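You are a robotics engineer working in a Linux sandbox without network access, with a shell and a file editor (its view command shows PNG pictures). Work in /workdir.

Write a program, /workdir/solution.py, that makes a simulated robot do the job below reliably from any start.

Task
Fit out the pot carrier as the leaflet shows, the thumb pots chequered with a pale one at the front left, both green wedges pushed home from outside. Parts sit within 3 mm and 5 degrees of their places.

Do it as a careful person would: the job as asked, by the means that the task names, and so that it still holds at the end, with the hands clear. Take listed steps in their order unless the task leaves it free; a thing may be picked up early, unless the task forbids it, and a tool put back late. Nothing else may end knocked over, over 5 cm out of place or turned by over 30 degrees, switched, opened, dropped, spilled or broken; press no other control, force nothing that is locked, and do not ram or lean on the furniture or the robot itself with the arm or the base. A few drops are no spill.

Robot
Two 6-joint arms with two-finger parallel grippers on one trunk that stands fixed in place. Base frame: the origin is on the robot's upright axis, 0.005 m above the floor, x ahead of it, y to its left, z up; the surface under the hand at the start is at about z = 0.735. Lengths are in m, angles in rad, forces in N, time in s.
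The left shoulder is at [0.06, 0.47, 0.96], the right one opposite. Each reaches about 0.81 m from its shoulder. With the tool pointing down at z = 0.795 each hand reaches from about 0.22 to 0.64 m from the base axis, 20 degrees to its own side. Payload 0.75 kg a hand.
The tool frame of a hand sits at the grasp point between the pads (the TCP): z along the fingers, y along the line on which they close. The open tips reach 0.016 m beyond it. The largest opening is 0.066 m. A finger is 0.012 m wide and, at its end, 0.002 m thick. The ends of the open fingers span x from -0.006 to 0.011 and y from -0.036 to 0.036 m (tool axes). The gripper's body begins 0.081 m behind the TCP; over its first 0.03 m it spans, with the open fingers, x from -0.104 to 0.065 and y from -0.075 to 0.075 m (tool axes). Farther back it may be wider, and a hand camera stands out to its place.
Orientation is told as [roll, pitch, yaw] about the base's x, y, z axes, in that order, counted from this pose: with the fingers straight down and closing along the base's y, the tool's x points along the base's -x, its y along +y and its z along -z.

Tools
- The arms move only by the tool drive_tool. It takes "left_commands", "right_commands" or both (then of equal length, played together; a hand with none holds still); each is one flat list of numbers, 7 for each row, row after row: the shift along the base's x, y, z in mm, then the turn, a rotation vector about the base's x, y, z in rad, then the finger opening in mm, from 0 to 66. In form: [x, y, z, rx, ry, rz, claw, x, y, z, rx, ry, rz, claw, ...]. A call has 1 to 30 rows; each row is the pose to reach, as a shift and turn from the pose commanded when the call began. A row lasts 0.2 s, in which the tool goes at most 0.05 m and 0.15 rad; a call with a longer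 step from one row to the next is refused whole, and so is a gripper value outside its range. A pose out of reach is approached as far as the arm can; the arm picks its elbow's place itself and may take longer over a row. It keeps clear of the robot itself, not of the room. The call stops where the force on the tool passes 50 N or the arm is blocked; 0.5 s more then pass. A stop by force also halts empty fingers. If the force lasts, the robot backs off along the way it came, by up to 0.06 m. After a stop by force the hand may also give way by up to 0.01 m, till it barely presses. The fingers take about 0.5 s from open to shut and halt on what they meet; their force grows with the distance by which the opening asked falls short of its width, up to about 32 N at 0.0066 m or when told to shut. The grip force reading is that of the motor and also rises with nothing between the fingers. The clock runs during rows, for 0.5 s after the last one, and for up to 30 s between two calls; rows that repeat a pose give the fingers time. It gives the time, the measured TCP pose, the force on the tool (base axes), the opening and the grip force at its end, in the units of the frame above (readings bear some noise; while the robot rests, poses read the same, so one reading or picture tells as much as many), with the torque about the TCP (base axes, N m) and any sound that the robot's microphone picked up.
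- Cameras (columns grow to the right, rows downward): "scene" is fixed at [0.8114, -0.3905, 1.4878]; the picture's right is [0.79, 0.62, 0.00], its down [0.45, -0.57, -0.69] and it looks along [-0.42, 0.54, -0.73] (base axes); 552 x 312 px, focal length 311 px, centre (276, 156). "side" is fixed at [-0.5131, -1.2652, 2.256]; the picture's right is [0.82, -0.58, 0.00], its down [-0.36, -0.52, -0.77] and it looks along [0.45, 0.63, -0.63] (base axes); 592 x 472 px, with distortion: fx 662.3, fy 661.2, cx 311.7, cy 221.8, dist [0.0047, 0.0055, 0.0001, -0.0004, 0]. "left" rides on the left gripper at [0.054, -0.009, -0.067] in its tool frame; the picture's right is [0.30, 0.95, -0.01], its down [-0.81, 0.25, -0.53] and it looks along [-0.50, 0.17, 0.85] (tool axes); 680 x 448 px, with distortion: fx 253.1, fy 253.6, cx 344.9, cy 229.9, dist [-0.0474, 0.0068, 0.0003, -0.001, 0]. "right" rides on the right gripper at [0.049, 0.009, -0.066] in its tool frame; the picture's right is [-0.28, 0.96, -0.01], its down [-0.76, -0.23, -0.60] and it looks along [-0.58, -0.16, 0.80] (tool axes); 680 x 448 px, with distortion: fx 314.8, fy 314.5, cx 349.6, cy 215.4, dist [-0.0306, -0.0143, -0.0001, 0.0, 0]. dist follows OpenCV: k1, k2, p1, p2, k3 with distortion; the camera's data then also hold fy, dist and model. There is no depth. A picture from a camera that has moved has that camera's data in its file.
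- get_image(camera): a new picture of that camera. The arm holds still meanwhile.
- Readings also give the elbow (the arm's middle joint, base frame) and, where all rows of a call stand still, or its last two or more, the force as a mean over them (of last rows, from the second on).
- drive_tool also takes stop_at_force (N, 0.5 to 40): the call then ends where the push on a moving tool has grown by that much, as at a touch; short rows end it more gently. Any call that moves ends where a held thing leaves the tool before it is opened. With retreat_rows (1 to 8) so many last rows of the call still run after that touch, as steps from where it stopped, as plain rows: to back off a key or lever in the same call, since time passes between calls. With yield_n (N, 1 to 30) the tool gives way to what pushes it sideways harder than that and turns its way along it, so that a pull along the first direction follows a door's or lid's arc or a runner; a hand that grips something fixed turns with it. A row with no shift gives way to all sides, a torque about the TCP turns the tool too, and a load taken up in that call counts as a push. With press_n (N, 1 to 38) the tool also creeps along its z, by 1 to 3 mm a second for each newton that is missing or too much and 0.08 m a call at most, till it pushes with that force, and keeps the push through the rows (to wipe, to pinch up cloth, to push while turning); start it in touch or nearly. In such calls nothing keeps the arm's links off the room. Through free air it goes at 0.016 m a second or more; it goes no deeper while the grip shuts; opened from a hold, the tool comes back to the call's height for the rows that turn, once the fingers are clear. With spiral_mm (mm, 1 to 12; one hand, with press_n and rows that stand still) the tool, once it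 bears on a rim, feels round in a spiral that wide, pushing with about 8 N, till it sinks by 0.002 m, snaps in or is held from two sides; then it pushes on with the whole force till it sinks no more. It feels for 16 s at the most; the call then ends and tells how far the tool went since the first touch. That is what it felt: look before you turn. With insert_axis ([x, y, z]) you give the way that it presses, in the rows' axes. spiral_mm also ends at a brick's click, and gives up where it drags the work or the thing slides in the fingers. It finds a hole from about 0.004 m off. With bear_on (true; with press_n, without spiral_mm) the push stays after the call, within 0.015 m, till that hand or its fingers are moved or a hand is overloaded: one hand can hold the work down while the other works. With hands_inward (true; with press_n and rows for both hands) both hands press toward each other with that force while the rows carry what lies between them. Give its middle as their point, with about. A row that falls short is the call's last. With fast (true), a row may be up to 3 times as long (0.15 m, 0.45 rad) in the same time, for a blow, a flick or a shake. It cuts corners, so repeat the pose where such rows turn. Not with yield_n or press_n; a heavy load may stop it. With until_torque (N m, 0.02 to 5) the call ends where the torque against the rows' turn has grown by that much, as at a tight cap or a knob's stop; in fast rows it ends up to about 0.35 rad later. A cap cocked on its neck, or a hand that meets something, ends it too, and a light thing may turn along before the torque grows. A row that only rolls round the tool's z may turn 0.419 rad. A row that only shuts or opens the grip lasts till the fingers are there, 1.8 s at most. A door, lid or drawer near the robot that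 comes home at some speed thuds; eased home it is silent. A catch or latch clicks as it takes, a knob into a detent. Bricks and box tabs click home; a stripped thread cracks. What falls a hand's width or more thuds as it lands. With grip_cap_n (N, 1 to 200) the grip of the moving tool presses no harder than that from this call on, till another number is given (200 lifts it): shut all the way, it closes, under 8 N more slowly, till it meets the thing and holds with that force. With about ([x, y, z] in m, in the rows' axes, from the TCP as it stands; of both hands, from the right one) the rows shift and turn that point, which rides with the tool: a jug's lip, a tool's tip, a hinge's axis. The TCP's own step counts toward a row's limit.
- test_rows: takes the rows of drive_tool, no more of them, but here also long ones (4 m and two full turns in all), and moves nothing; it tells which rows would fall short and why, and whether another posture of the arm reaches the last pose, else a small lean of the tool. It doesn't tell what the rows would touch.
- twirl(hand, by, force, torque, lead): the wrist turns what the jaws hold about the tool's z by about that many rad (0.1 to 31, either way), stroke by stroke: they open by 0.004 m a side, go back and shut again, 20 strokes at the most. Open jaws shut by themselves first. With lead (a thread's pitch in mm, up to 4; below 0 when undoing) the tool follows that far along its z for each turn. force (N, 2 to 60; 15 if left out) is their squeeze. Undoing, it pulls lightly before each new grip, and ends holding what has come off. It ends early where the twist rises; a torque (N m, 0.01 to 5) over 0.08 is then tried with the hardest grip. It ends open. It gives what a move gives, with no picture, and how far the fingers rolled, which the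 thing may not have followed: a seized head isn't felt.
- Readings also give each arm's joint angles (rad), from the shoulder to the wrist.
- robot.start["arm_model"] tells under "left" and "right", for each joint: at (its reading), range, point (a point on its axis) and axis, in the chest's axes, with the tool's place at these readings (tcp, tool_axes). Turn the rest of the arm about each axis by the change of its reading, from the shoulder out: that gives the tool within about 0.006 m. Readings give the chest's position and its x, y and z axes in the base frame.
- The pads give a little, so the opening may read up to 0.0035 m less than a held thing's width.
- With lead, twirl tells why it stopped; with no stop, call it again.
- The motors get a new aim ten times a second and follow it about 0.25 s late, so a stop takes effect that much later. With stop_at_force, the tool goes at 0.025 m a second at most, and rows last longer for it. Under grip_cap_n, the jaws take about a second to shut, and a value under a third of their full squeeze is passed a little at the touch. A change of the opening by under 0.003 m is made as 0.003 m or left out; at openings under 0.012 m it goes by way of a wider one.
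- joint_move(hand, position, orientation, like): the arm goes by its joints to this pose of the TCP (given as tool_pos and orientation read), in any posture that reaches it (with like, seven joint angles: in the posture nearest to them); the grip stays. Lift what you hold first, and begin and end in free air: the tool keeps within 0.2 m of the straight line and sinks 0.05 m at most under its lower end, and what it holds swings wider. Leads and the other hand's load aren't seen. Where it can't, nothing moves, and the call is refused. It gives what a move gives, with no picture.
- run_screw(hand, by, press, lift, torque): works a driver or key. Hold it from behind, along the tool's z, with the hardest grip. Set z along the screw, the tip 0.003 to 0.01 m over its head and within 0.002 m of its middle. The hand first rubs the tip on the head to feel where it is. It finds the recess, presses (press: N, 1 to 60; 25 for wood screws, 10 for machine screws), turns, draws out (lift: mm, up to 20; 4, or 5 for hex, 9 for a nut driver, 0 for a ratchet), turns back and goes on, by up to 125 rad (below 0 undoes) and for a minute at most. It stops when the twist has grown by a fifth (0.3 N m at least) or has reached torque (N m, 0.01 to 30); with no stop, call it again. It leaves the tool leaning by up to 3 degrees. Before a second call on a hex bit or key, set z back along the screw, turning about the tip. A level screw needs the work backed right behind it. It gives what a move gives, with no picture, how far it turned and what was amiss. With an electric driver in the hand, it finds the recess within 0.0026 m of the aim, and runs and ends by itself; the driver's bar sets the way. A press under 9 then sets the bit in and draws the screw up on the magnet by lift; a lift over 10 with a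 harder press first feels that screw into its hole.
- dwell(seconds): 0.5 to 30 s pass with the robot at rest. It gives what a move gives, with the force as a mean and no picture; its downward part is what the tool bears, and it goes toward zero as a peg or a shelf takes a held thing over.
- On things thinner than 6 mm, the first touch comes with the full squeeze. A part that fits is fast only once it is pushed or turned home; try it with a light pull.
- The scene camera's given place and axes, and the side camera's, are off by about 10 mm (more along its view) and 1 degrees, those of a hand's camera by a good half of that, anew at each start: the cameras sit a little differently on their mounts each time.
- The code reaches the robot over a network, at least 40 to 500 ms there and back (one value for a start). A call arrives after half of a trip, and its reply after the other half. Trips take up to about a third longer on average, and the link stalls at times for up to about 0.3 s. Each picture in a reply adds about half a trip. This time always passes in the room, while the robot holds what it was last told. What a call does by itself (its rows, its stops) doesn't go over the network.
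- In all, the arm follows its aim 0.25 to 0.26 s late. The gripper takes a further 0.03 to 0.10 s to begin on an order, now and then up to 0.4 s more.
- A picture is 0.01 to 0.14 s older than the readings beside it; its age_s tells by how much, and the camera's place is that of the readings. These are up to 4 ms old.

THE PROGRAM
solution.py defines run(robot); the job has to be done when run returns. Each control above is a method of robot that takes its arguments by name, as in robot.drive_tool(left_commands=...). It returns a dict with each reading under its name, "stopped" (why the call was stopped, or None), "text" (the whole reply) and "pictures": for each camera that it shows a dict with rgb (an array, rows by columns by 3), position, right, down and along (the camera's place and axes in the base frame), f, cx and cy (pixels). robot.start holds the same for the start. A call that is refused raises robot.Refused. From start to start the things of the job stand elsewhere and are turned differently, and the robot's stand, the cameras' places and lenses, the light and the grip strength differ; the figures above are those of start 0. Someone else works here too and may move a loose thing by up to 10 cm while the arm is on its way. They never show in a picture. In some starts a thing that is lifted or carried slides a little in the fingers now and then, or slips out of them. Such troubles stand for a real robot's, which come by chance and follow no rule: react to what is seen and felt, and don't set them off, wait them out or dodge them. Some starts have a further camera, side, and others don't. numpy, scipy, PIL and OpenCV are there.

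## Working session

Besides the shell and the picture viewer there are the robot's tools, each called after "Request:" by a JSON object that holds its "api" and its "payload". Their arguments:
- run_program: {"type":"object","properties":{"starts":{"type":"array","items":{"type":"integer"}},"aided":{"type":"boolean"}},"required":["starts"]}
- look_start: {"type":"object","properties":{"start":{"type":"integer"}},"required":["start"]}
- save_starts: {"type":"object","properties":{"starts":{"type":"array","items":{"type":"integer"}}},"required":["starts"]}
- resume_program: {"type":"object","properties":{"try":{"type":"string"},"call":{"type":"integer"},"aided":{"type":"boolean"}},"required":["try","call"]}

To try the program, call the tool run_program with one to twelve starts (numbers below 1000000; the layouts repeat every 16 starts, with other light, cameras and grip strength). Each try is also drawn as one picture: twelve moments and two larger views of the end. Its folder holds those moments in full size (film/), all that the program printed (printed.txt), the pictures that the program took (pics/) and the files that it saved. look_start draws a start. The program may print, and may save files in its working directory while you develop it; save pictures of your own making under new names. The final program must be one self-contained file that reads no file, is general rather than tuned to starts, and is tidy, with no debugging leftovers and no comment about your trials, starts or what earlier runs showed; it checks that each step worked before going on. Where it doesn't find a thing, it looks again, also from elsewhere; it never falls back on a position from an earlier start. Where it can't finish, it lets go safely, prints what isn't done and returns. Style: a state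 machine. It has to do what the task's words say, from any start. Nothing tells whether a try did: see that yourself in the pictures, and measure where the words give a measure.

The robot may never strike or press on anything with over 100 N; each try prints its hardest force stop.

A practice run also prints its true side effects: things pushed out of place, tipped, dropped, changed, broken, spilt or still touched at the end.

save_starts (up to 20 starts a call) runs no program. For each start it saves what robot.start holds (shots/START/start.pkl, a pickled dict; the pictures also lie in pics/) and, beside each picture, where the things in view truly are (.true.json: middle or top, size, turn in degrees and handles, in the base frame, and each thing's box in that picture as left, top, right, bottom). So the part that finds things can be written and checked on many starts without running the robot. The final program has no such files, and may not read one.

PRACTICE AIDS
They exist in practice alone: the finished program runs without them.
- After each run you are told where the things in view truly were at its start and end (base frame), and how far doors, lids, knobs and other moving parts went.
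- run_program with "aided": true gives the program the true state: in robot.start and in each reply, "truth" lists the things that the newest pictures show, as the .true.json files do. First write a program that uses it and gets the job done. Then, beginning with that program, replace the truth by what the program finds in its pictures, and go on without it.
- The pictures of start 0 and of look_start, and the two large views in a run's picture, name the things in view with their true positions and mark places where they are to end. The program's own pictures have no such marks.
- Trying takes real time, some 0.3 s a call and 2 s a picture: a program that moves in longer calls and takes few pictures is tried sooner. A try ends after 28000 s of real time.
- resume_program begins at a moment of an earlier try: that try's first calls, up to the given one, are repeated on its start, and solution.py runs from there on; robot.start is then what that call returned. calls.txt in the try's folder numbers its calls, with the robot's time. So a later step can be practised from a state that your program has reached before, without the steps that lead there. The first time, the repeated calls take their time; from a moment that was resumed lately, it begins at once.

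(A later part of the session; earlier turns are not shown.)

```bash
cd /workdir && cat src/c_vision.py src/d_world.py
```

```text
# ---------------------------------------------------------------- pictures

BINS = 8


def oriented_edges(colour, cap=0.07):
    """For each of BINS directions, how strongly the colour changes that way and no other."""
    logs = np.log(colour + 25)
    gx, gy = cv2.Sobel(logs, -1, 1, 0, scale=1 / 8), cv2.Sobel(logs, -1, 0, 1, scale=1 / 8)
    ones = np.ones((1, 3), np.float32)
    xx, xy, yy = (cv2.transform(p, ones) for p in (gx * gx, gx * gy, gy * gy))
    maps = []
    for angle in np.arange(BINS) * np.pi / BINS:
        c, s = float(np.cos(angle)), float(np.sin(angle))
        across = np.maximum(xx * (c * c) + xy * (2 * c * s) + yy * (s * s), 0)
        lead = np.sqrt(across) - 1.5 * np.sqrt(np.maximum(xx + yy - across, 0))
        maps.append(np.clip((lead - 0.015) / cap, 0, 1))
    return maps


def bin_of(normals):
    return np.round(np.arctan2(normals[..., 1], normals[..., 0]) / np.pi * BINS).astype(int) % BINS


class Lens:
    def __init__(self, data):
        self.size = np.array(np.shape(data["rgb"])[1::-1])
        self.focal = np.array([data["f"], data.get("fy", data["f"])])
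        self.centre = np.array([data["cx"], data["cy"]]) - 0.5
        self.dist = np.array(data.get("dist", np.zeros(5)), float)

    def project(self, points):
        """Pixels of points that are given in the camera's axes."""
        z = np.maximum(points[..., 2], 1e-3)
        x, y = points[..., 0] / z, points[..., 1] / z
        rr = np.minimum(x * x + y * y, 3.5)
        k1, k2, p1, p2, k3 = (float(k) for k in self.dist)
        gain = 1 + rr * (k1 + rr * (k2 + rr * k3))
        bent = 2 * np.clip(p1 * y + p2 * x, -0.02, 0.02)
        return (np.stack([x * (gain + bent) + p2 * rr, y * (gain + bent) + p1 * rr], -1)
                * self.focal + self.centre)

    def rays(self, pixels):
        """Directions in the camera's axes."""
        flat = ((np.reshape(pixels, (-1, 1, 2)) - self.centre) / self.focal).astype(float)
        flat = cv2.undistortPoints(flat, np.eye(3), self.dist)[:, 0]
        return np.c_[flat, np.ones(len(flat))]

    def inside(self, pixels, margin=4):
        return ((pixels > margin) & (pixels < self.size - 1 - margin)).all(-1)


class Picture(Lens):
    """One picture of a hand camera, and what in it has the table's colour."""

    def __init__(self, data, table_hue=None):
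        super().__init__(data)
        rgb = np.asarray(data["rgb"], np.float32)
        self.hand = self.read = self.gap = self.camera = self.other_arm = None
        self.colour = cv2.GaussianBlur(rgb, (0, 0), 0.6)
        self.soft = cv2.GaussianBlur(rgb, (0, 0), 1.1)
        self.grain = 1.5 * np.median(np.abs(self.colour - self.soft)[::3, ::3]) + 0.1
        logs = np.log(self.soft + 8)
        self.red, self.yellow = logs[..., 0] - logs[..., 1], logs[..., 1] - logs[..., 2]
        self.table_hue = table_hue or self._table_hue()
        red, yellow, grey = self.table_hue
        cool = np.clip((0.72 - (self.red - red) / max(grey - red, 0.1)) / 0.25, 0, 1)
        green = np.clip((self.yellow - yellow - 0.17) / 0.1, 0, 1)
        lit = np.clip((self.soft[..., 1] - 15) / 15, 0, 1)
        self.table = cool * (1 - green) * lit
        level = self.soft.max(2)
        usual = np.average(level[::4, ::4], weights=self.table[::4, ::4] + 0.001)
        warmth = self.red - grey + 0.5 * (self.yellow - yellow)
        self.stuff = {"green": cool * green * lit, "wood": np.clip((warmth - 0.06) / 0.08, 0, 1),
                      "black": np.clip((1.2 - level / usual) / 0.2, 0, 1) * (1 - self.table),
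                      "any": 1 - self.table}
        self._edge_maps = {}

    def _table_hue(self):
        """The table's hue, as the least red in view, and the redness of plain grey."""
        level = self.soft[..., 1]
        lit = level > 40
        cool = lit & (self.red < np.percentile(self.red[lit], 10) + 0.09)
        red, yellow = float(np.median(self.red[cool])), float(np.median(self.yellow[cool]))
        plain = (level > 70) & (self.red > red + 0.1)
        plain &= self.yellow <= np.percentile(self.yellow[plain], 25) + 0.05
        return red, yellow, float(np.median(self.red[plain]))

    def pixels(self, world_points):
        return self.project(apply(inv(self.camera), world_points))

    @staticmethod
    def sample(image, pixels):
        grid = np.asarray(pixels, np.float32)
        flat = grid.ndim == 2
        out = cv2.remap(image, grid[None] if flat else grid, None, cv2.INTER_LINEAR,
                        borderMode=cv2.BORDER_REPLICATE)
        return out[0] if flat else out

    def paleness(self, world_points):
        """Grows with the brightness of these points against the table, and falls with redness."""
        pixels, level = self.pixels(world_points), self.soft[..., 1].copy()
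        rows, columns = np.indices(level.shape)[:, ::4, ::4]
        apart = np.hypot(columns - pixels[:, 0].mean(), rows - pixels[:, 1].mean())
        near = self.table[::4, ::4] / (1 + (apart / 100) ** 4) + 1e-9
        bright = np.percentile(self.sample(level, pixels), 85) + 1
        return (np.log(bright / np.average(level[::4, ::4], weights=near))
                - 2 * (np.median(self.sample(self.red, pixels)) - self.table_hue[2]))

    def edge_maps(self, blur):
        if 0 not in self._edge_maps:
            self._edge_maps[0] = oriented_edges(self.soft)
        if blur not in self._edge_maps:
            kernel = np.ones((2 * int(blur * 0.6) + 1,) * 2, np.uint8)
            self._edge_maps[blur] = np.array([cv2.GaussianBlur(cv2.dilate(m, kernel), (0, 0), blur)
                                              for m in self._edge_maps[0]])
        return self._edge_maps[blur]

    def steps_across(self, pixels, normals, reach):
        """Colour steps along each normal: their distances and how sure each is.

        The normals point out of the part, so a step with table behind it is not the part's.
        """
        at = np.arange(-reach - 2, reach + 1.01, 0.5)
        lines = pixels[:, None] + normals[:, None] * at[:, None]
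        side = normals[:, None, ::-1] * (1, -1)
        colour = sum(self.sample(self.colour, lines + k * side) for k in (-1.3, 0, 1.3)) / 3
        slope = np.linalg.norm(colour[:, 2:] - colour[:, :-2], axis=2)
        before, peak, after = slope[:, 2:-2], slope[:, 3:-1], slope[:, 4:]
        level = colour[:, 4:-2].mean(2) + 25
        sure = np.clip((peak - 2.2 * self.grain - 0.025 * level) / (0.13 * level), 0, 1)
        sure *= (peak >= before) & (peak > after)
        sure *= 1 - 0.9 * self.sample(self.table, lines[:, :-6])
        places = at[4:-2] + 0.25 * np.clip((before - after) / (before - 2 * peak + after - 1e-6),
                                           -1, 1)
        best = np.argsort(-sure, axis=1)[:, :4]
        return np.take_along_axis(places, best, 1), np.take_along_axis(sure, best, 1)


# ---------------------------------------------------------------- fitting a solid to a picture

class EdgeFit:
    """Fits one solid to one picture.

    A step has seven numbers: a shift and a turn in the solid's own axes, and a change of scale.
    """

    PIXEL_VARIANCE = 0.7 ** 2

    def __init__(self, picture, solid, seen_as, scale, screens=(), usable=None):
        self.picture, self.solid, self.seen_as, self.scale = picture, solid, seen_as, scale
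        self.screens = screens
        self.usable = np.ones(len(solid.points), bool) if usable is None else usable
        self.step = np.zeros(7)
        self.share = self.snug = self.merit = 0.0
        self.chosen = self._visible(self.step)
        self.count = len(self.chosen)
        self.information, self.pull = np.zeros((7, 7)), np.zeros(7)

    def _placed(self, step, chosen):
        place, scale = nudged(self.seen_as, step[:6]), self.scale + step[6]
        points = apply(place, self.solid.points[chosen] * scale)
        pixels = self.picture.project(points)
        along = self.solid.along[chosen] @ place[:3, :3].T
        return place, scale, points, pixels, self.picture.project(points + along * MM) - pixels

    def _visible(self, step, most=420):
        solid, chosen = self.solid, np.flatnonzero(self.usable)
        place, scale, points, pixels, along = self._placed(step, chosen)
        density = solid.rank[chosen] / (np.linalg.norm(along, axis=1) + 1e-9)
        shown = self.picture.inside(pixels) & (points[:, 2] > 0.02) & (density < 0.45)
        if shown.sum() > 3 * most:
            shown &= density < np.sort(density[shown])[3 * most]
        chosen, points, density = chosen[shown], points[shown], density[shown]
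        lifted = solid.points[chosen] + solid.outward[chosen] * 0.1 * MM
        free = solid.hit(inv(place)[:3, 3] / scale, lifted) > (9 if solid.outline_only else 1)
        for shape, grown in self.screens:
            nearer = points[free] - unit(points[free]) * (1.5 * MM + 2 * grown)
            free[free] = ~shape.hides(np.zeros(3), nearer, grown)
        return chosen[free][np.argsort(density[free])[:most]]

    def _linearised(self, step, chosen):
        """Pixels, outward normals, and how far a step moves each pixel along its normal."""
        place, scale, points, pixels, along = self._placed(step, chosen)
        normals = unit(along[:, ::-1] * (-1, 1))
        moved = self.picture.project(points[:, None] + place[:3, :3].T * 1e-5) - pixels[:, None]
        slope = (moved * normals[:, None]).sum(2) / 1e-5
        sign = np.where((slope * self.solid.outward[chosen]).sum(1) < 0, -1, 1)[:, None]
        slope, own = slope * sign, self.solid.points[chosen]
        rows = np.c_[slope, np.cross(own * scale, slope), (slope * own).sum(1)]
        return pixels, normals * sign, rows

    def _rough_scores(self, steps, chosen, bins, blur):
        own = (self.solid.points[chosen] * (self.scale + steps[:, 6, None, None]))
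        turns = self.seen_as[:3, :3] @ Rotation.from_rotvec(steps[:, 3:6]).as_matrix()
        points = own @ turns.transpose(0, 2, 1) + apply(self.seen_as, steps[:, :3])[:, None]
        pixels = self.picture.project(points.astype(np.float32))
        at = np.clip(pixels + 0.5, 0, self.picture.size - 1).astype(int)
        return self.picture.edge_maps(blur)[bins, at[..., 1], at[..., 0]].mean(1)

    def _search(self, spread, rows, normals):
        """A few distinct steps within the spread at which edges line up roughly."""
        random = np.random.default_rng(0)
        chosen, bins = self.chosen[:110], bin_of(normals[:110])
        root = np.linalg.cholesky(spread)
        sizes, axes = np.linalg.svd(rows @ root / np.sqrt(len(rows)), full_matrices=False)[1:]
        root = root @ axes.T
        blurs = [b for b in (5, 2.5, 1.2) if b < sizes[0] * 0.7] or [1.2]
        number = int(np.clip(25 * np.prod(np.maximum(1, 1.5 * sizes / blurs[0])), 150, 4000))
        tries = random.normal(size=(number, 7)) * np.where(sizes > 0.4 * blurs[0], 1.3, 0.2)
        for blur in np.repeat(blurs, 2):
            scores = (self._rough_scores(tries @ root.T, chosen, bins, blur)
                      - 0.002 * (tries ** 2).sum(1))
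            tries, kept = tries[np.argsort(-scores)[:200]], []
            while len(tries) and len(kept) < 8:
                kept.append(tries[0])
                tries = tries[np.linalg.norm((tries - tries[0]) * sizes, axis=1) > 1.3 * blur]
            jolts = random.normal(size=(40, 1, 7)) * np.minimum(0.45 * blur / (sizes + 1e-9), 0.5)
            jolts[0] = 0
            tries = (np.array(kept) + jolts).reshape(-1, 7)
        return np.array(kept[:3]) @ root.T

    def _refined(self, step, stiffness, first_reach):
        chosen = self._visible(step) if step.any() else self.chosen
        if len(chosen) < 12:
            return None
        for reach, widths in ((first_reach, (first_reach / 2, first_reach / 3, 1.0)),
                              (2.5, (0.9, 0.7, 0.7))):
            pixels, normals, rows = self._linearised(step, chosen)
            places, sure = self.picture.steps_across(pixels, normals, reach)
            change, each = np.zeros(7), np.arange(len(rows))
            for width in widths:
                misses = places - (rows @ change)[:, None]
                weights = sure / (1 + (misses / width) ** 2) ** 2
                best = weights.argmax(1)
                weighted = rows.T * weights[each, best] / self.PIXEL_VARIANCE
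                information = weighted @ rows
                pull = weighted @ places[each, best]
                change = np.linalg.solve(information + stiffness, pull - stiffness @ step)
            pull = pull + information @ step
            step = step + change
        misses = places - (rows @ change)[:, None]
        met = (np.minimum(1, 4 * sure) * np.clip(2 - np.abs(misses) / 0.7, 0, 1)).max(1)
        ways = np.abs(self.solid.along[chosen]).argmax(1)
        share = np.average(met, weights=(np.bincount(ways)[ways] + 8.0) ** -0.6)
        snug = (np.minimum(1, 4 * sure) * np.exp(-2 * misses ** 2)).max(1).mean()
        merit = share - step @ stiffness @ step / (60 + 2 * len(chosen))
        return merit, share, snug, step, information, pull, len(chosen)

    def solve(self, spread):
        """Finds the best step, given the covariance of the steps that are to be expected."""
        if self.count < 12:
            return self
        spread = spread + np.eye(7) * 1e-11
        _, normals, rows = self._linearised(np.zeros(7), self.chosen)
        doubt = np.percentile(np.sqrt(((rows @ spread) * rows).sum(1)), 90)
        starts = [np.zeros(7)] + (list(self._search(spread, rows, normals)) if doubt > 1.6 else [])
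        stiffness = np.linalg.inv(spread)
        found = [f for f in (self._refined(s, stiffness, 4.0) for s in starts) if f]
        if found:
            (self.merit, self.share, self.snug, self.step, self.information, self.pull,
             self.count) = max(found, key=lambda f: f[0])
        return self


# ---------------------------------------------------------------- what is known of the scene

def doubt(shift, turn):
    """Covariance of a pose from standard deviations in mm and degrees."""
    return np.diag(np.r_[np.ones(3) * shift * MM, np.ones(3) * turn * DEG] ** 2)


def in_own_axes(spread, place):
    """A covariance that is given along the outer axes, told in a pose's own."""
    turn = adjoint(pose(rot=place[:3, :3].T))
    return turn @ spread @ turn.T


class Body:
    """A thing whose pose is kept relative to what it rests on or is held by."""

    def __init__(self, kind, parent, local, slots):
        self.kind, self.parent, self.local, self.slots = kind, parent, local, slots
        self.sightings = self.misses = 0
        self.seen = self.fit = None
        self.shades, self.keyhole_vote = [], 0.0

    @property
    def solid(self):
        return SOLIDS[self.kind]

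    @property
    def place(self):
        return self.local if self.parent is None else self.parent.place @ self.local

    def motion(self, size):
        """How the body moves in the base frame with each number of the filter's state."""
        out = np.zeros((6, size)) if self.parent is None else self.parent.motion(size)
        out[:, self.slots] += adjoint(self.place)
        return out

    def correct(self, change):
        self.local = nudged(self.local, change[self.slots])


def told_camera(data):
    u, _, vt = np.linalg.svd(np.array([data["right"], data["down"], data["along"]]).T)
    return pose(data["position"], u @ vt)


class Hand:
    """Where a hand truly is: its readings, put right by the errors found so far."""

    ERRORS = np.r_[0.015, 0.015, 0.015, 0.04, 0.04, 0.04, np.full(7, 0.008),
                   np.full(3, 0.001), 0.003, 0.003]
    DRIFT = doubt(0.7, 0.12)
    NOISE = doubt(0.2, 0.06)

    def __init__(self, start, name, scene):
        self.name, self.chain = name, Chain(start, name)
        self.gap = start[name + "_finger_gap"]
        self.read = read_pose(start, name)
        self.q = self.chain.joints(self.read)
        self.told_mount = inv(self.read) @ told_camera(start["pictures"][name])
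        self.lens = Lens(start["pictures"][name])
        self.errors, self.drift, self.noise = np.zeros(len(self.ERRORS)), np.zeros(6), np.zeros(6)
        self.error_slots = scene.grow(np.diag(self.ERRORS ** 2))
        self.drift_slots, self.noise_slots = scene.grow(self.DRIFT), scene.grow(self.NOISE)
        self.camera = Body("camera", self, self.told_mount, scene.grow(doubt((3.5, 3.5, 6), 0.45)))
        self.table_hue, self.calibrations = None, 0
        self.place = self.true_pose(self.read)

    def _joint_errors(self, q):
        """What each error adds to each joint: an offset, and sag under the links' weight."""
        axes, _, tool = self.chain.links(q)
        upper, fore = np.sin(q[1] + UPPER_BEND), np.sin(q[1] + q[2])
        hand = axes @ np.array([-tool[1, 2], tool[0, 2], 0])
        sag = np.zeros((6, 7))
        sag[1, :3], sag[2, 3:5] = (upper, fore, hand[1]), (fore, hand[2])
        sag[3, 5], sag[4, 6] = hand[3], hand[4]
        return np.c_[np.eye(6), sag]

    def true_pose(self, read):
        q, foot = self.chain.joints(read), pose(self.chain.shoulder)
        bent = self.chain.tool(q + self._joint_errors(q) @ self.errors[:13])
        tool = bent @ inv(self.chain.tool(q)) @ read
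        return nudged(nudged(foot, np.r_[self.errors[13:], 0]) @ inv(foot) @ tool,
                      self.drift + self.noise)

    def reading_for(self, place):
        """What the arm reads when the tool truly is at this pose."""
        read = place
        for _ in range(4):
            read = read @ inv(self.true_pose(read)) @ place
        return read

    def motion(self, size):
        axes, points, _ = self.chain.links(self.q)
        screws = np.c_[np.cross(points, axes), axes].T
        out = np.zeros((6, size))
        out[:, self.error_slots] = np.c_[screws @ self._joint_errors(self.q),
                                         adjoint(pose(self.chain.shoulder))[:, :5]]
        out[:, self.drift_slots] = out[:, self.noise_slots] = adjoint(self.place)
        return out

    def correct(self, change):
        self.errors = self.errors + change[self.error_slots]
        self.drift = self.drift + change[self.drift_slots]
        self.noise = self.noise + change[self.noise_slots]
        self.camera.correct(change)
        self.place = self.true_pose(self.read)

    def shapes(self):
        return self.chain.shapes(self.place, self.gap)


def with_scale(spread, scale_doubt):
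    out = np.pad(spread, (0, 1))
    out[6, 6] = scale_doubt ** 2
    return out


MODEL_DOUBT = with_scale(doubt(0.1, 0.04), 0.001)
SETTLING = with_scale(doubt(0.4, 0.3), 0.005)


class Scene:
    """A Kalman filter over the parts' poses, their common scale and the arms' errors."""

    def __init__(self, start):
        self.spread = np.zeros((0, 0))
        self.scale, self.scale_slot = 0.965, self.grow(np.eye(1) * 0.03 ** 2)
        self.hands = {name: Hand(start, name, self) for name in HANDS}
        self.table = Body("table", None, pose((0, 0, 0.74)), self.grow(doubt((0, 0, 8), 0)))
        self.own_width = self.hands["left"].chain.shoulder[1] + 0.1
        self.ground = Ground(self.own_width)
        self.bodies = []
        self.spare_slots = []

    @property
    def table_z(self):
        return self.table.local[2, 3]

    def grow(self, spread):
        old, more = len(self.spread), len(spread)
        self.spread = np.pad(self.spread, (0, more))
        self.spread[old:, old:] = spread
        return slice(old, old + more)

    def _fade(self, slots, keep, fresh):
        self.spread[slots] *= keep
        self.spread[:, slots] *= keep
        self.spread[slots, slots] += (1 - keep ** 2) * fresh

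    def of_kind(self, kind):
        return [b for b in self.bodies if b.kind == kind]

    def held_by(self, hand):
        return next((b for b in self.bodies if b.parent is hand), None)

    def other_hand(self, hand):
        return next(h for h in self.hands.values() if h is not hand)

    def shape(self, body, place=None):
        return Shape(body.solid, body.place if place is None else place, self.scale)

    def shapes(self, but=()):
        return [self.shape(b) for b in self.bodies if b not in but]

    def add(self, kind, place, spread, parent=None):
        slots = self.spare_slots.pop() if self.spare_slots else self.grow(spread)
        self.bodies.append(Body(kind, None, place, slots))
        self.put(self.bodies[-1], parent or self.table, place, spread)
        return self.bodies[-1]

    def remove(self, body):
        if body in self.bodies:
            self.bodies.remove(body)
            self.spare_slots.append(body.slots)

    def put(self, body, parent, place, spread):
        """The body now goes with this parent, at about this pose."""
        body.parent, body.local, body.misses = parent, inv(parent.place) @ place, 0
        self._fade(body.slots, 0, spread)

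    def loosen(self, body, spread):
        self.spread[body.slots, body.slots] += spread

    def turn(self, body, by):
        """Gives a body other axes, where its shape lets it be taken either way."""
        carry = adjoint(inv(by))
        body.local = body.local @ by
        self.spread[body.slots] = carry @ self.spread[body.slots]
        self.spread[:, body.slots] = self.spread[:, body.slots] @ carry.T

    def set_reading(self, hand, read):
        way = offset(hand.read, read)
        gone = np.linalg.norm(way[:3]) / 0.4 + np.linalg.norm(way[3:]) / 1.5
        slow, quick = np.exp(-gone), np.exp(-20 * gone)
        self._fade(hand.drift_slots, slow, hand.DRIFT)
        self._fade(hand.noise_slots, quick, hand.NOISE)
        hand.drift, hand.noise = hand.drift * slow, hand.noise * quick
        hand.read, hand.q = read, hand.chain.joints(read)
        hand.place = hand.true_pose(read)

    def _rows(self, body, other):
        """How the state moves the body, in its own axes, against the other."""
        size = len(self.spread)
        rows = np.zeros((7, size))
        rows[:6] = adjoint(inv(body.place)) @ (body.motion(size) - other.motion(size))
        rows[6, self.scale_slot] = body.kind in SOLIDS
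        return rows

    def doubt_between(self, body, other):
        rows = self._rows(body, other)
        return rows @ self.spread @ rows.T

    def absorb(self, body, camera, fit):
        rows = self._rows(body, camera)
        shared = self.spread @ rows.T
        gain = shared @ np.linalg.inv(np.eye(7) + fit.information @ (rows @ shared + MODEL_DOUBT))
        change = gain @ fit.pull
        self.spread -= gain @ fit.information @ shared.T
        self.spread = (self.spread + self.spread.T) / 2
        self.scale += change[self.scale_slot][0]
        for thing in [self.table, *self.hands.values(), *self.bodies]:
            thing.correct(change)

    def take_in(self, hand, data):
        """Makes a Picture of a camera's data; these also tell where the arm reads itself."""
        self.set_reading(hand, told_camera(data) @ inv(hand.told_mount))
        picture = Picture(data, hand.table_hue)
        picture.hand, picture.read, picture.gap = hand, hand.read, hand.gap
        picture.camera, picture.other_arm = hand.camera.place, self.other_hand(hand).shapes()
        return picture

    def screens(self, picture, but=()):
        """What may hide things in a picture, in the camera's axes, each with a margin."""
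        back = inv(picture.camera)
        fingers = finger_shapes(inv(picture.hand.camera.local), picture.gap)
        arm = zip(picture.other_arm, (1.5 * MM, 1.5 * MM, 4 * MM, 10 * MM))
        return ([(finger, 0.6 * MM) for finger in fingers]
                + [(Shape(s.solid, back @ s.place), margin) for s, margin in arm]
                + [(self.shape(b, back @ b.place), 0.0) for b in self.bodies if b not in but])

    @contextlib.contextmanager
    def looking_back(self):
        """For work on earlier pictures; the hands' readings are put back afterwards."""
        readings = {hand: hand.read for hand in self.hands.values()}
        yield
        for hand, read in readings.items():
            self.set_reading(hand, read)

    def recall(self, picture):
        """Goes back to the posture in which a picture was taken."""
        self.set_reading(picture.hand, picture.read)
        picture.camera = picture.hand.camera.place

    def edge_fit(self, picture, kind, place, but=(), usable=None):
        solid = SOLIDS[kind]
        if kind == "sign" and abs(place[2, 1]) < 0.5:
            usable = apply(place, solid.points * self.scale)[:, 2] > self.table_z + STAND_HIGH * MM
        return EdgeFit(picture, solid, inv(picture.camera) @ place, self.scale,
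                       self.screens(picture, but), usable)

    def see_fingers(self, picture):
        """Finds how the camera sits on its hand from the fingers in its picture."""
        hand = picture.hand
        solid = finger_ends(hand.gap)
        fingers = self.add("fingers", hand.place, doubt(0.15, 0.15), hand)
        fit = EdgeFit(picture, solid, inv(hand.camera.local), 1.0,
                      usable=solid.points[:, 2] > solid.low[2] + 0.5 * MM)
        fit.solve(self.doubt_between(fingers, hand.camera))
        if fit.share > 0.45:
            self.absorb(fingers, hand.camera, fit)
        self.remove(fingers)
        picture.camera = hand.camera.place
        return fit

    def see(self, picture, body, more=None, least=0.55):
        """Fits a known body: True if it is there, False if not, None if it can't be told.

        With more, a covariance, it is also sought as if it had been moved by about that much.
        """
        camera = picture.hand.camera
        fit = body.fit = self.edge_fit(picture, body.kind, body.place, [body])
        if fit.count < 25:
            return None
        spread, moved = self.doubt_between(body, camera), copy.copy(fit)
        if fit.solve(spread).share < 0.96 and more is not None:
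            moved.solve(spread + np.pad(more, (0, 1)))
            gain = moved.share + moved.snug - fit.share - fit.snug
            if gain > 0.04 + 10 / moved.count and moved.share > least + 0.08 + 10 / moved.count:
                self.loosen(body, more)
                fit = body.fit = moved
        if fit.share < least + 5 / fit.count:
            return False
        self.absorb(body, camera, fit)
        picture.camera = camera.place
        body.sightings += 1
        return True

    def study_pot(self, picture, pot):
        """Notes how pale a pot is, and whether it fits better a quarter turn round."""
        as_is, turned = (self.edge_fit(picture, "pot", pot.place @ by, [pot]).solve(SETTLING)
                         for by in (np.eye(4), QUARTER_TURN))
        if as_is.share > 0.6 and as_is.count > 60:
            within = (pot.solid.points - pot.solid.outward * 2 * MM)[as_is.chosen]
            pot.shades.append(picture.paleness(apply(pot.place, within * self.scale)))
            pot.keyhole_vote += as_is.count * (as_is.snug - turned.snug)
            if pot.keyhole_vote < 0:
                self.turn(pot, QUARTER_TURN)
                pot.keyhole_vote *= -1
```

```bash
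cd /workdir && cat src/e_search.py src/e_space.py src/f_arms.py
```

```text
# ---------------------------------------------------------------- finding parts on the table

STUFF = {"carrier": "wood", "handle": "wood", "wedge": "green"}
COUNTS = {"handle": 1, "long divider": 1, "pot": 8, "short divider": 3, "sign": 1, "wedge": 2}
PERIODS = {"pot": np.pi / 2, "wedge": 2 * np.pi}
SLATS = ("long divider", "short divider", "sign")
AT_REST = {kind: doubt((2.5, 2.5, 3), (2, 1.5, 3)) if kind in SLATS
           else doubt((2.5, 2.5, 0.3), (0.3, 0.3, 4)) for kind in SOLIDS}


def covered(picture, shapes):
    """Which pixels these shapes, given in the camera's axes, cover."""
    mask = np.zeros(picture.size[::-1], np.uint8)
    for shape in shapes:
        for piece in shape.solid.pieces:
            points = apply(shape.place, piece * shape.scale)
            points = np.linspace(points[:, None], points, 5).reshape(-1, 3)
            points = points[points[:, 2] > 0.3 * np.linalg.norm(points, axis=1)]
            if len(points) > 2:
                outline = cv2.convexHull(np.round(picture.project(points)).astype(np.int32))
                cv2.fillConvexPoly(mask, outline, 1)
    return cv2.dilate(mask, np.ones((5, 5))) > 0


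class Search:
    """Looks through pictures for a kind of part, at every spot and turn on the table."""

    def __init__(self, scene, pictures, kind, rest, blur):
        self.scene, self.pictures, self.kind, self.blur = scene, pictures, kind, blur
        self.solid, self.cell = SOLIDS[kind], 1.3 * blur * MM
        corners = self.solid.corners @ rest.T * scene.scale
        middle = (corners.min(0) + corners.max(0)) / 2
        self.lying = pose((-middle[0], -middle[1], -corners[:, 2].min()), rest)
        self.radius = np.linalg.norm((corners - middle)[:, :2], axis=1).max()
        self.breadth = np.ptp(corners[:, :2], axis=0).min()
        self._choose_edges()

    def _choose_edges(self):
        """Takes points on the edges that show from most sides, and points just within."""
        solid = self.solid
        eyes = [rot_z(a) @ (0.2, 0, 0.35) for a in np.arange(8) * np.pi / 4 + 0.3]
        lifted = solid.points + solid.outward * 0.1 * MM
        shown = np.mean([solid.hit(eye, lifted) > 1 for eye in apply(inv(self.lying), eyes)], 0)
        chosen = np.flatnonzero((shown > 0.6) & ~solid.hollow)
        ways = np.abs(solid.along[chosen]).argmax(1)
        chosen = chosen[np.argsort(solid.rank[chosen] * np.bincount(ways)[ways] ** 0.3)[:240]]
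        chosen = np.random.default_rng(0).permutation(chosen)[:60]
        points = solid.points[chosen] * self.scene.scale
        self.points = apply(self.lying, points)
        self.ahead = apply(self.lying, points + solid.along[chosen] * MM)
        self.within = apply(self.lying, points - solid.outward[chosen] * 2.7 * MM)[:24]

    def _filled(self, spots, height):
        """Whether the pictures leave room for the part's colour at this height over each spot."""
        points = np.dstack([spots, np.full(spots.shape[:2], self.scene.table_z + height)])
        votes = np.zeros(spots.shape[:2])
        for picture in self.pictures:
            pixels = picture.pixels(points)
            stuff = cv2.dilate(picture.stuff[STUFF.get(self.kind, "any")], np.ones((5, 5)))
            vote = np.where(picture.explained, 0, 3 * stuff - 2).astype(np.float32)
            near = np.linalg.norm(points - picture.camera[:3, 3], axis=2) < 0.6
            votes += picture.sample(vote, pixels) * picture.inside(pixels) * near
        on_table = self.scene.ground.in_the_open(spots, 0.025 + self.breadth / 2)
        return np.where(on_table, np.sign(np.round(votes)), -1)

    def _roomy_places(self, period):
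        """Rows of x, y and turn at which the part would lie within its colour."""
        spots = np.stack(np.mgrid[0.15:0.85:self.cell, -0.42:0.72:self.cell], -1)
        levels, level_of = np.unique(np.round(self.within[:, 2] / 0.006), return_inverse=True)
        rim = int(self.radius / self.cell) + 2
        filled = np.array([np.pad(self._filled(spots, self.within[level_of == k, 2].mean()), rim)
                           for k in range(len(levels))], np.int8)
        rows, columns = spots.shape[:2]
        places, fills = [], []
        for yaw in np.arange(0, period, min(1.2 * self.cell / self.radius, 0.14)):
            cells = np.round((self.within @ rot_z(yaw).T)[:, :2] / self.cell).astype(int) + rim
            fill = sum(filled[k, i:i + rows, j:j + columns] for k, (i, j) in zip(level_of, cells))
            roomy = fill > 0.55 * len(cells)
            places.append(np.c_[spots[roomy], np.full(roomy.sum(), yaw)])
            fills.append(fill[roomy])
        return np.concatenate(places)[np.argsort(-np.concatenate(fills), kind="stable")[:150000]]

    def _edge_scores(self, places, count):
        turns = Rotation.from_rotvec(places[:, 2:] * UP).as_matrix().transpose(0, 2, 1)
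        feet = np.c_[places[:, :2], np.full(len(places), self.scene.table_z)]
        total, weight = np.zeros(len(places)), np.zeros(len(places))
        for picture in self.pictures:
            near = (picture.inside(picture.pixels(feet), -20)
                    & (np.linalg.norm(feet - picture.camera[:3, 3], axis=1) < 0.55))
            axes = (turns[near] @ picture.camera[:3, :3]).astype(np.float32)
            origins = apply(inv(picture.camera), feet[near]).astype(np.float32)[:, None]
            pixels, ahead = (picture.project(p[:count].astype(np.float32) @ axes + origins)
                             for p in (self.points, self.ahead))
            column, row = np.clip(pixels + 0.5, 0, picture.size - 1).astype(int).transpose(2, 0, 1)
            shown = picture.inside(pixels) & ~picture.explained[row, column]
            bins = bin_of((ahead - pixels)[..., ::-1] * (-1, 1))
            total[near] += (picture.edge_maps(self.blur / 2)[bins, row, column] * shown).sum(1)
            weight[near] += shown.sum(1)
        return total / (weight + 0.6 * count)

    def best(self, number, period):
        """The likeliest poses, no two of them alike."""
        places = self._roomy_places(period)
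        for count, kept in ((16, 6000), (60, 2000)):
            if len(places):
                scores = self._edge_scores(places, count)
                places = places[np.argsort(-scores)[:min(kept, (scores > 0.1).sum())]]
        found = []
        while len(places) and len(found) < number:
            x, y, yaw = places[0]
            found.append(flat_pose(x, y, self.scene.table_z, yaw) @ self.lying)
            apart = (np.hypot(places[:, 0] - x, places[:, 1] - y)
                     + self.radius * np.abs(wrap(places[:, 2] - yaw, period)))
            places = places[apart > 5 * self.cell]
        return found


def explain(scene, picture):
    picture.explained = covered(picture, [shape for shape, _ in scene.screens(picture)])


def find_carrier(scene, pictures):
    """Finds the carrier picture by picture, as the arms' errors aren't known yet."""
    spread, found = with_scale(doubt((8, 8, 10), 2.3), 0.02), []
    on_holder = SOLIDS["carrier"].points[:, 1] < -68 * MM
    front = np.zeros(3)
    for picture in pictures:
        explain(scene, picture)
        for place in Search(scene, [picture], "carrier", np.eye(3), 6).best(3, np.pi):
            fit = scene.edge_fit(picture, "carrier", place).solve(spread)
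            if fit.share > 0.72 and fit.count > 250:
                place = nudged(place, fit.step[:6])
                found.append((fit.share, picture, place))
                for way in (place, place @ HALF_TURN):
                    holder = scene.edge_fit(picture, "carrier", way, usable=on_holder)
                    front -= way[:3, 1] * holder.count * (holder.solve(SETTLING).share - 0.5)
                break
    if not found:
        return None
    found.sort(key=lambda f: -f[0])
    place = found[0][2] @ (HALF_TURN if found[0][2][:3, 1] @ front > 0 else np.eye(4))
    carrier = scene.add("carrier", flat_pose(*place[:2, 3], scene.table_z, yaw_of(place)),
                        doubt((25, 25, 0.05), (0.02, 0.02, 5)))
    surest = [picture for _, picture, _ in found]
    for picture in surest + [p for p in pictures if p not in surest]:
        scene.recall(picture)
        picture.hand.calibrations += bool(scene.see(picture, carrier, least=0.7))
    return carrier


def support(scene, pictures, kind, place):
    """The share of a supposed part's edges that the three best pictures of it show."""
    spread = in_own_axes(doubt((2, 2, 1.5), (0.7, 0.7, 2)), place)
    near = sorted(pictures, key=lambda p: np.linalg.norm((p.camera - place)[:3, 3]))
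    fits = [scene.edge_fit(p, kind, place) for p in near if p.inside(p.pixels(place[:3, 3]), -60)]
    fits = [f.solve(with_scale(spread, 0.003)) for f in sorted(fits, key=lambda f: -f.count)[:3]]
    return sum(f.share * f.count for f in fits) / (sum(f.count for f in fits) + 12)


def is_vacant(scene, kind, place):
    shape = Shape(SOLIDS[kind], place, scene.scale)
    core = apply(place, (shape.solid.points - shape.solid.outward * 2.4 * MM)[::7] * scene.scale)
    return (all(np.mean(other.solid.depth(other.own(core)) > 0) < 0.1 for other in scene.shapes())
            and all(np.linalg.norm(scene.shape(twin).middle - shape.middle) > 0.016
                    for twin in scene.of_kind(kind)))


def find_parts(scene, pictures, kind, number, rests):
    """Adds up to that many parts of a kind, lying in one of the given ways, and returns them."""
    for picture in pictures:
        scene.recall(picture)
        explain(scene, picture)
    places = [place for rest, period in rests
              for place in Search(scene, pictures, kind, rest, 2.4).best(5 + 3 * number, period)]
    if kind == "pot":
        places += [place @ QUARTER_TURN for place in places]
    shares = [support(scene, pictures, kind, place) for place in places]
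    found = []
    for k in np.argsort(shares)[::-1]:
        if shares[k] > 0.58 and len(found) < number and is_vacant(scene, kind, places[k]):
            found.append(scene.add(kind, places[k], in_own_axes(AT_REST[kind], places[k])))
    for picture in pictures:
        scene.recall(picture)
        for body in found:
            if scene.see(picture, body, least=0.65) and kind == "pot":
                scene.study_pot(picture, body)
    return found


# ---------------------------------------------------------------- free space and viewpoints

class Ground:
    """How high something may stand on each spot, judging by where bare table was seen."""

    CELL, CORNER = 0.01, np.array([0.0, -0.6])
    LEVELS = (0.23, 0.17, 0.12, 0.08, 0.05, 0.025, 0.0)

    def __init__(self, own_width):
        self.wall = np.array([0, 1, 0, -own_width])
        self.spots = np.stack(np.mgrid[:100, :150], -1) * self.CELL + self.CORNER
        own_room = (self.spots[..., 0] < 0.27) & (np.abs(self.spots[..., 1]) < own_width)
        self.height = np.where(own_room, 0.06, 0.26)
        self.seen_past = np.zeros(own_room.shape, bool)

    def take_in(self, picture, table_z):
        bare = cv2.erode(picture.table, np.ones((3, 3)))
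        for level in self.LEVELS:
            points = np.dstack([self.spots, np.full(self.height.shape, table_z + level)])
            pixels = picture.pixels(points)
            near = np.linalg.norm(points - picture.camera[:3, 3], axis=2) < 0.7
            free = near & picture.inside(pixels) & (picture.sample(bare, pixels) > 0.7)
            self.height[free] = np.minimum(self.height[free], level)
            self.seen_past |= free & (level < 0.1)

    def cells(self, points):
        cells = np.round((points[..., :2] - self.CORNER) / self.CELL).astype(int)
        cells = np.clip(cells, 0, np.array(self.height.shape) - 1)
        return cells[..., 0], cells[..., 1]

    def table_top(self):
        """The cells within the outline of all the bare table that was seen."""
        bare = cv2.morphologyEx(np.uint8(self.height == 0), cv2.MORPH_OPEN, np.ones((3, 3)))
        return cv2.fillConvexPoly(bare, cv2.convexHull(cv2.findNonZero(bare)), 1) > 0

    def in_the_open(self, spots, margin):
        """Whether each spot is on the table, with bare table showing close by."""
        near = ndimage.distance_transform_edt(~self.seen_past) * self.CELL <= margin
        return (near & ndimage.binary_dilation(self.table_top()))[self.cells(spots)]

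    def find_wall(self):
        """Takes the table's left edge for the foot of a wall."""
        hull = ConvexHull(self.spots[self.table_top()])
        lengths = np.linalg.norm(np.diff(hull.points[hull.simplices], axis=1)[:, 0], axis=1)
        x, y, distance = hull.equations[np.argmax(lengths * (hull.equations[:, 1] > 0.95))]
        if y > 0.95:
            self.wall = np.array([x, y, 0, distance - self.CELL / 2])

    def under(self, shape):
        cells = np.int32(np.c_[self.cells(shape.corners())][:, ::-1])
        mask = np.zeros(self.height.shape, np.uint8)
        return cv2.fillConvexPoly(mask, cv2.convexHull(cells), 1) > 0

    def account_for(self, shape):
        """Where a known thing stands, nothing unseen does."""
        under = ndimage.binary_dilation(self.under(shape), iterations=2)
        self.height[under] = np.minimum(self.height[under], 0.02)
        self.seen_past |= under

    def risk(self, shape, table_z):
        """The share of a shape that lies where something unseen may stand."""
        points = shape.outline()
        return np.mean(points[:, 2] - table_z < self.height[self.cells(points)])


def room_for(scene, shapes, others, most):
    """How far these shapes stay from the others, from the table and from the wall."""
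    corners, wall = np.concatenate([shape.corners() for shape in shapes]), scene.ground.wall
    most = min(most, corners[:, 2].min() - scene.table_z, -(corners @ wall[:3]).max() - wall[3])
    return clearance(shapes, others, most)


def cheapest(options, further_cost):
    """The best of (cost, option) pairs, where the rest of the cost is slow to work out."""
    best, least = None, np.inf
    for cost, option in sorted(options, key=lambda pair: pair[0]):
        if cost >= least:
            break
        cost += further_cost(option)
        if cost < least:
            best, least = option, cost
    return least, best


SIGHT_LINE = 20 * DEG


def viewpoint(scene, arm, points, distance, slant, but=(), keep_off=(), unlike=(), floor=0.0):
    """A tool pose from which the hand's camera sees the points, from a new side if it can."""
    hand, middle, mount = arm.hand, points.mean(0), arm.hand.camera.local
    bearing = np.arctan2(*(middle - hand.chain.shoulder)[1::-1])
    options = []
    for turn, tip, roll, far in itertools.product(np.arange(-100, 101, 20), np.arange(0, 71, 14),
                                                  (-25, 0, 25), (1, 1.3, 1.7)):
        rot = (rot_z(bearing + turn * DEG) @ rot_x(roll * DEG)
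               @ rot_y(SIGHT_LINE - tip * DEG) @ DOWN)
        sight = rot @ rot_y(-SIGHT_LINE)[:, 2]
        tool = pose(middle - sight * distance * far - rot @ mount[:3, 3], rot)
        cost = hand.chain.strain(tool)
        if cost < np.inf and tool[2, 3] > scene.table_z + floor:
            cost += ((np.arccos(-sight[2]) / DEG - slant) / 25) ** 2 + abs(roll) / 80
            cost += 4 * (far - 1) + 0.2 * np.linalg.norm(hand.chain.joints(tool) - hand.q)
            cost += sum(2.5 * np.exp(-(np.linalg.norm(sight - unit(middle - eye)) / 0.45) ** 2)
                        for eye in unlike)
            options.append((cost, tool))
    things, screens = scene.shapes([scene.held_by(hand)]), scene.shapes(but)
    other = scene.other_hand(hand).shapes() + list(keep_off)

    def further_cost(tool):
        shapes, camera = arm.shapes(tool), tool @ mount
        if room_for(scene, shapes, things, 0.03) < 0.03 or clearance(shapes, other, 0.045) < 0.045:
            return np.inf
        hidden = ~hand.lens.inside(hand.lens.project(apply(inv(camera), points)), 12)
        for shape in shapes[:2] + shapes[4:] + screens + (list(keep_off) or other)[:4]:
            hidden |= shape.hides(camera[:3, 3], points)
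        return 10 * hidden.mean() + 30 * scene.ground.risk(shapes[2], scene.table_z)

    return cheapest(options, further_cost)[1]


# ---------------------------------------------------------------- moving the arms

OPEN = 0.066
OVER_ALL = 0.18


class Trouble(Exception):
    """A step didn't work out."""


class Arm:
    """Drives one hand. Poses are true ones, unless they are called readings or aims."""

    def __init__(self, robot, scene, hand):
        self.robot, self.scene, self.hand, self.chain = robot, scene, hand, hand.chain
        self.aim, self.claw, self.lag = hand.read, OPEN, np.zeros(6)
        self.rest = pose(self.chain.shoulder * (1, 0.85, 1) + (0.24, 0, 0.08), DOWN)

    def send(self, aims, **options):
        """Plays the aims row by row; False if the arm was stopped."""
        for first in range(0, len(aims), 30):
            batch = aims[first:first + 30]
            rows = [[*(aim[:3, 3] - self.aim[:3, 3]) / MM,
                     *rot_log(aim[:3, :3] @ self.aim[:3, :3].T), self.claw / MM] for aim in batch]
            options[self.hand.name + "_commands"] = np.ravel(rows).tolist()
            reply = self.robot.drive_tool(**options)
            for name, hand in self.scene.hands.items():
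                hand.gap = reply[name + "_finger_gap"]
                self.scene.set_reading(hand, read_pose(reply, name))
            self.aim = self.hand.read if reply["stopped"] else batch[-1]
            if reply["stopped"]:
                return False
        return True

    def rows_through(self, aims):
        """The aims, with more put between them where a step is too long for one row."""
        rows = []
        for a, b in zip([self.aim] + aims, aims):
            way = offset(a, b)
            count = int(max(np.linalg.norm(way[:3]) / 0.048, np.linalg.norm(way[3:]) / 0.145)) + 1
            rows += [between(a, b, (k + 1) / count) for k in range(count)]
        return rows

    def play(self, q):
        """How far each joint's aim must lead it before friction lets it move."""
        reach = np.hypot(*(self.chain.tool(q)[:2, 3] - self.chain.shoulder[:2]))
        return np.array([2.3, 1 + 27 * reach, 4, 1.2, 2, 2]) / 1000

    def follow(self, readings, touching=False, **options):
        """Goes through the readings, with each joint's aim led by its play and its lag."""
        path = np.array([self.hand.q] + [self.chain.joints(r) for r in readings])
        steps = np.diff(path, axis=0)
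        pushes = np.clip(np.r_[steps[:1], steps] / 0.002, -1, 1)
        aims = [self.chain.drawn_in(self.chain.tool(q + self.lag + self.play(q) * push), 0.603)
                for q, push in zip(path, pushes)]
        if not self.send(self.rows_through(aims), **options):
            return False
        if not touching:
            gain = 0.8 if np.abs(steps).sum() > 0.3 else 0.4
            self.lag = np.clip(self.lag + gain * (path[-1] - self.hand.q), -0.06, 0.06)
        return True

    def glide(self, goal, step=0.012, **options):
        """Goes straight to a pose."""
        return self.follow(self.line(self.hand.place, goal, step) or [self.hand.read], **options)

    def shapes(self, tool):
        held = self.scene.held_by(self.hand)
        load = [self.scene.shape(held, tool @ held.local)] if held else []
        return self.chain.shapes(tool, max(self.hand.gap, self.claw)) + load

    def _way_to(self, goal):
        """Readings along the lowest way that is free: up, across by the joints, and down."""
        scene, hand, chain = self.scene, self.hand, self.chain
        things, arm = scene.shapes([scene.held_by(hand)]), scene.other_hand(hand).shapes()
        ends = [hand.place, goal]

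        def room(tool):
            shapes = self.shapes(tool)
            return min(room_for(scene, shapes, things, 0.03), clearance(shapes, arm, 0.045) / 1.5)

        def wanted(tool):
            ways = [np.linalg.norm((tool - end)[:2, 3]) + 0.1 * np.linalg.norm(offset(tool, end)[3:])
                    for end in ends]
            return min(0.028, *(0.7 * r - 0.002 + 0.3 * way for r, way in zip(rooms, ways)))

        rooms = [room(end) for end in ends]
        far = np.linalg.norm((goal - hand.place)[:2, 3]) > 0.07
        least = max(self.above(end)[2, 3] for end in ends) if far else min(goal[2, 3], hand.place[2, 3])
        for height in least + np.arange(0, 0.3, 0.03):
            tops = [shifted(end, UP * max(0, height - end[2, 3])) for end in ends]
            a, b = (chain.joints(chain.drawn_in(hand.reading_for(top), 0.595)) for top in tops)
            count = int(np.abs((b - a) * (2, 2, 2, 1, 1, 1)).max() / 0.12) + 1
            way = (self.line(ends[0], tops[0], 0.03)
                   + [chain.tool(q) for q in np.linspace(a, b, count + 1)[1:]]
                   + self.line(tops[1], ends[1], 0.03))
            if all(room(tool) >= wanted(tool) for tool in map(hand.true_pose, way)):
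                return way
        return None

    def line(self, start, goal, step):
        way = offset(start, goal)
        count = int(np.ceil((np.linalg.norm(way[:3]) + 0.15 * np.linalg.norm(way[3:])) / step - 1e-6))
        return [self.chain.drawn_in(self.hand.reading_for(between(start, goal, (k + 1) / count)))
                for k in range(count)]

    def travel(self, goal):
        """Goes through free air; False if no way is free."""
        way = self._way_to(goal)
        if way and not self.follow(way):
            raise Trouble(f"the {self.hand.name} arm was stopped on its way")
        return way is not None

    def reach(self, goal):
        if not self.travel(goal):
            raise Trouble(f"the {self.hand.name} arm has no free way")

    def above(self, tool):
        """The pose over this one at which the hand and its load are higher than any part."""
        lowest = min(shape.corners()[:, 2].min() for shape in self.shapes(tool))
        lift = max(0, self.scene.table_z + OVER_ALL - lowest)
        return self.chain.drawn_in(shifted(tool, UP * lift), 0.585)

    def rise(self):
        top = self.above(self.hand.place)
        if top[2, 3] > self.hand.place[2, 3] + 0.015:
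            self.glide(top, 0.03)

    def go_above(self, goal):
        self.reach(self.above(goal))

    def park(self):
        if np.linalg.norm(offset(self.hand.place, self.rest)) > 0.1:
            self.reach(self.rest)

    def set_claw(self, opening):
        self.claw = opening
        self.send([self.aim] * 4)

    def snap(self):
        name = self.hand.name
        return self.scene.take_in(self.hand, self.robot.get_image(camera=name)["pictures"][name])
```

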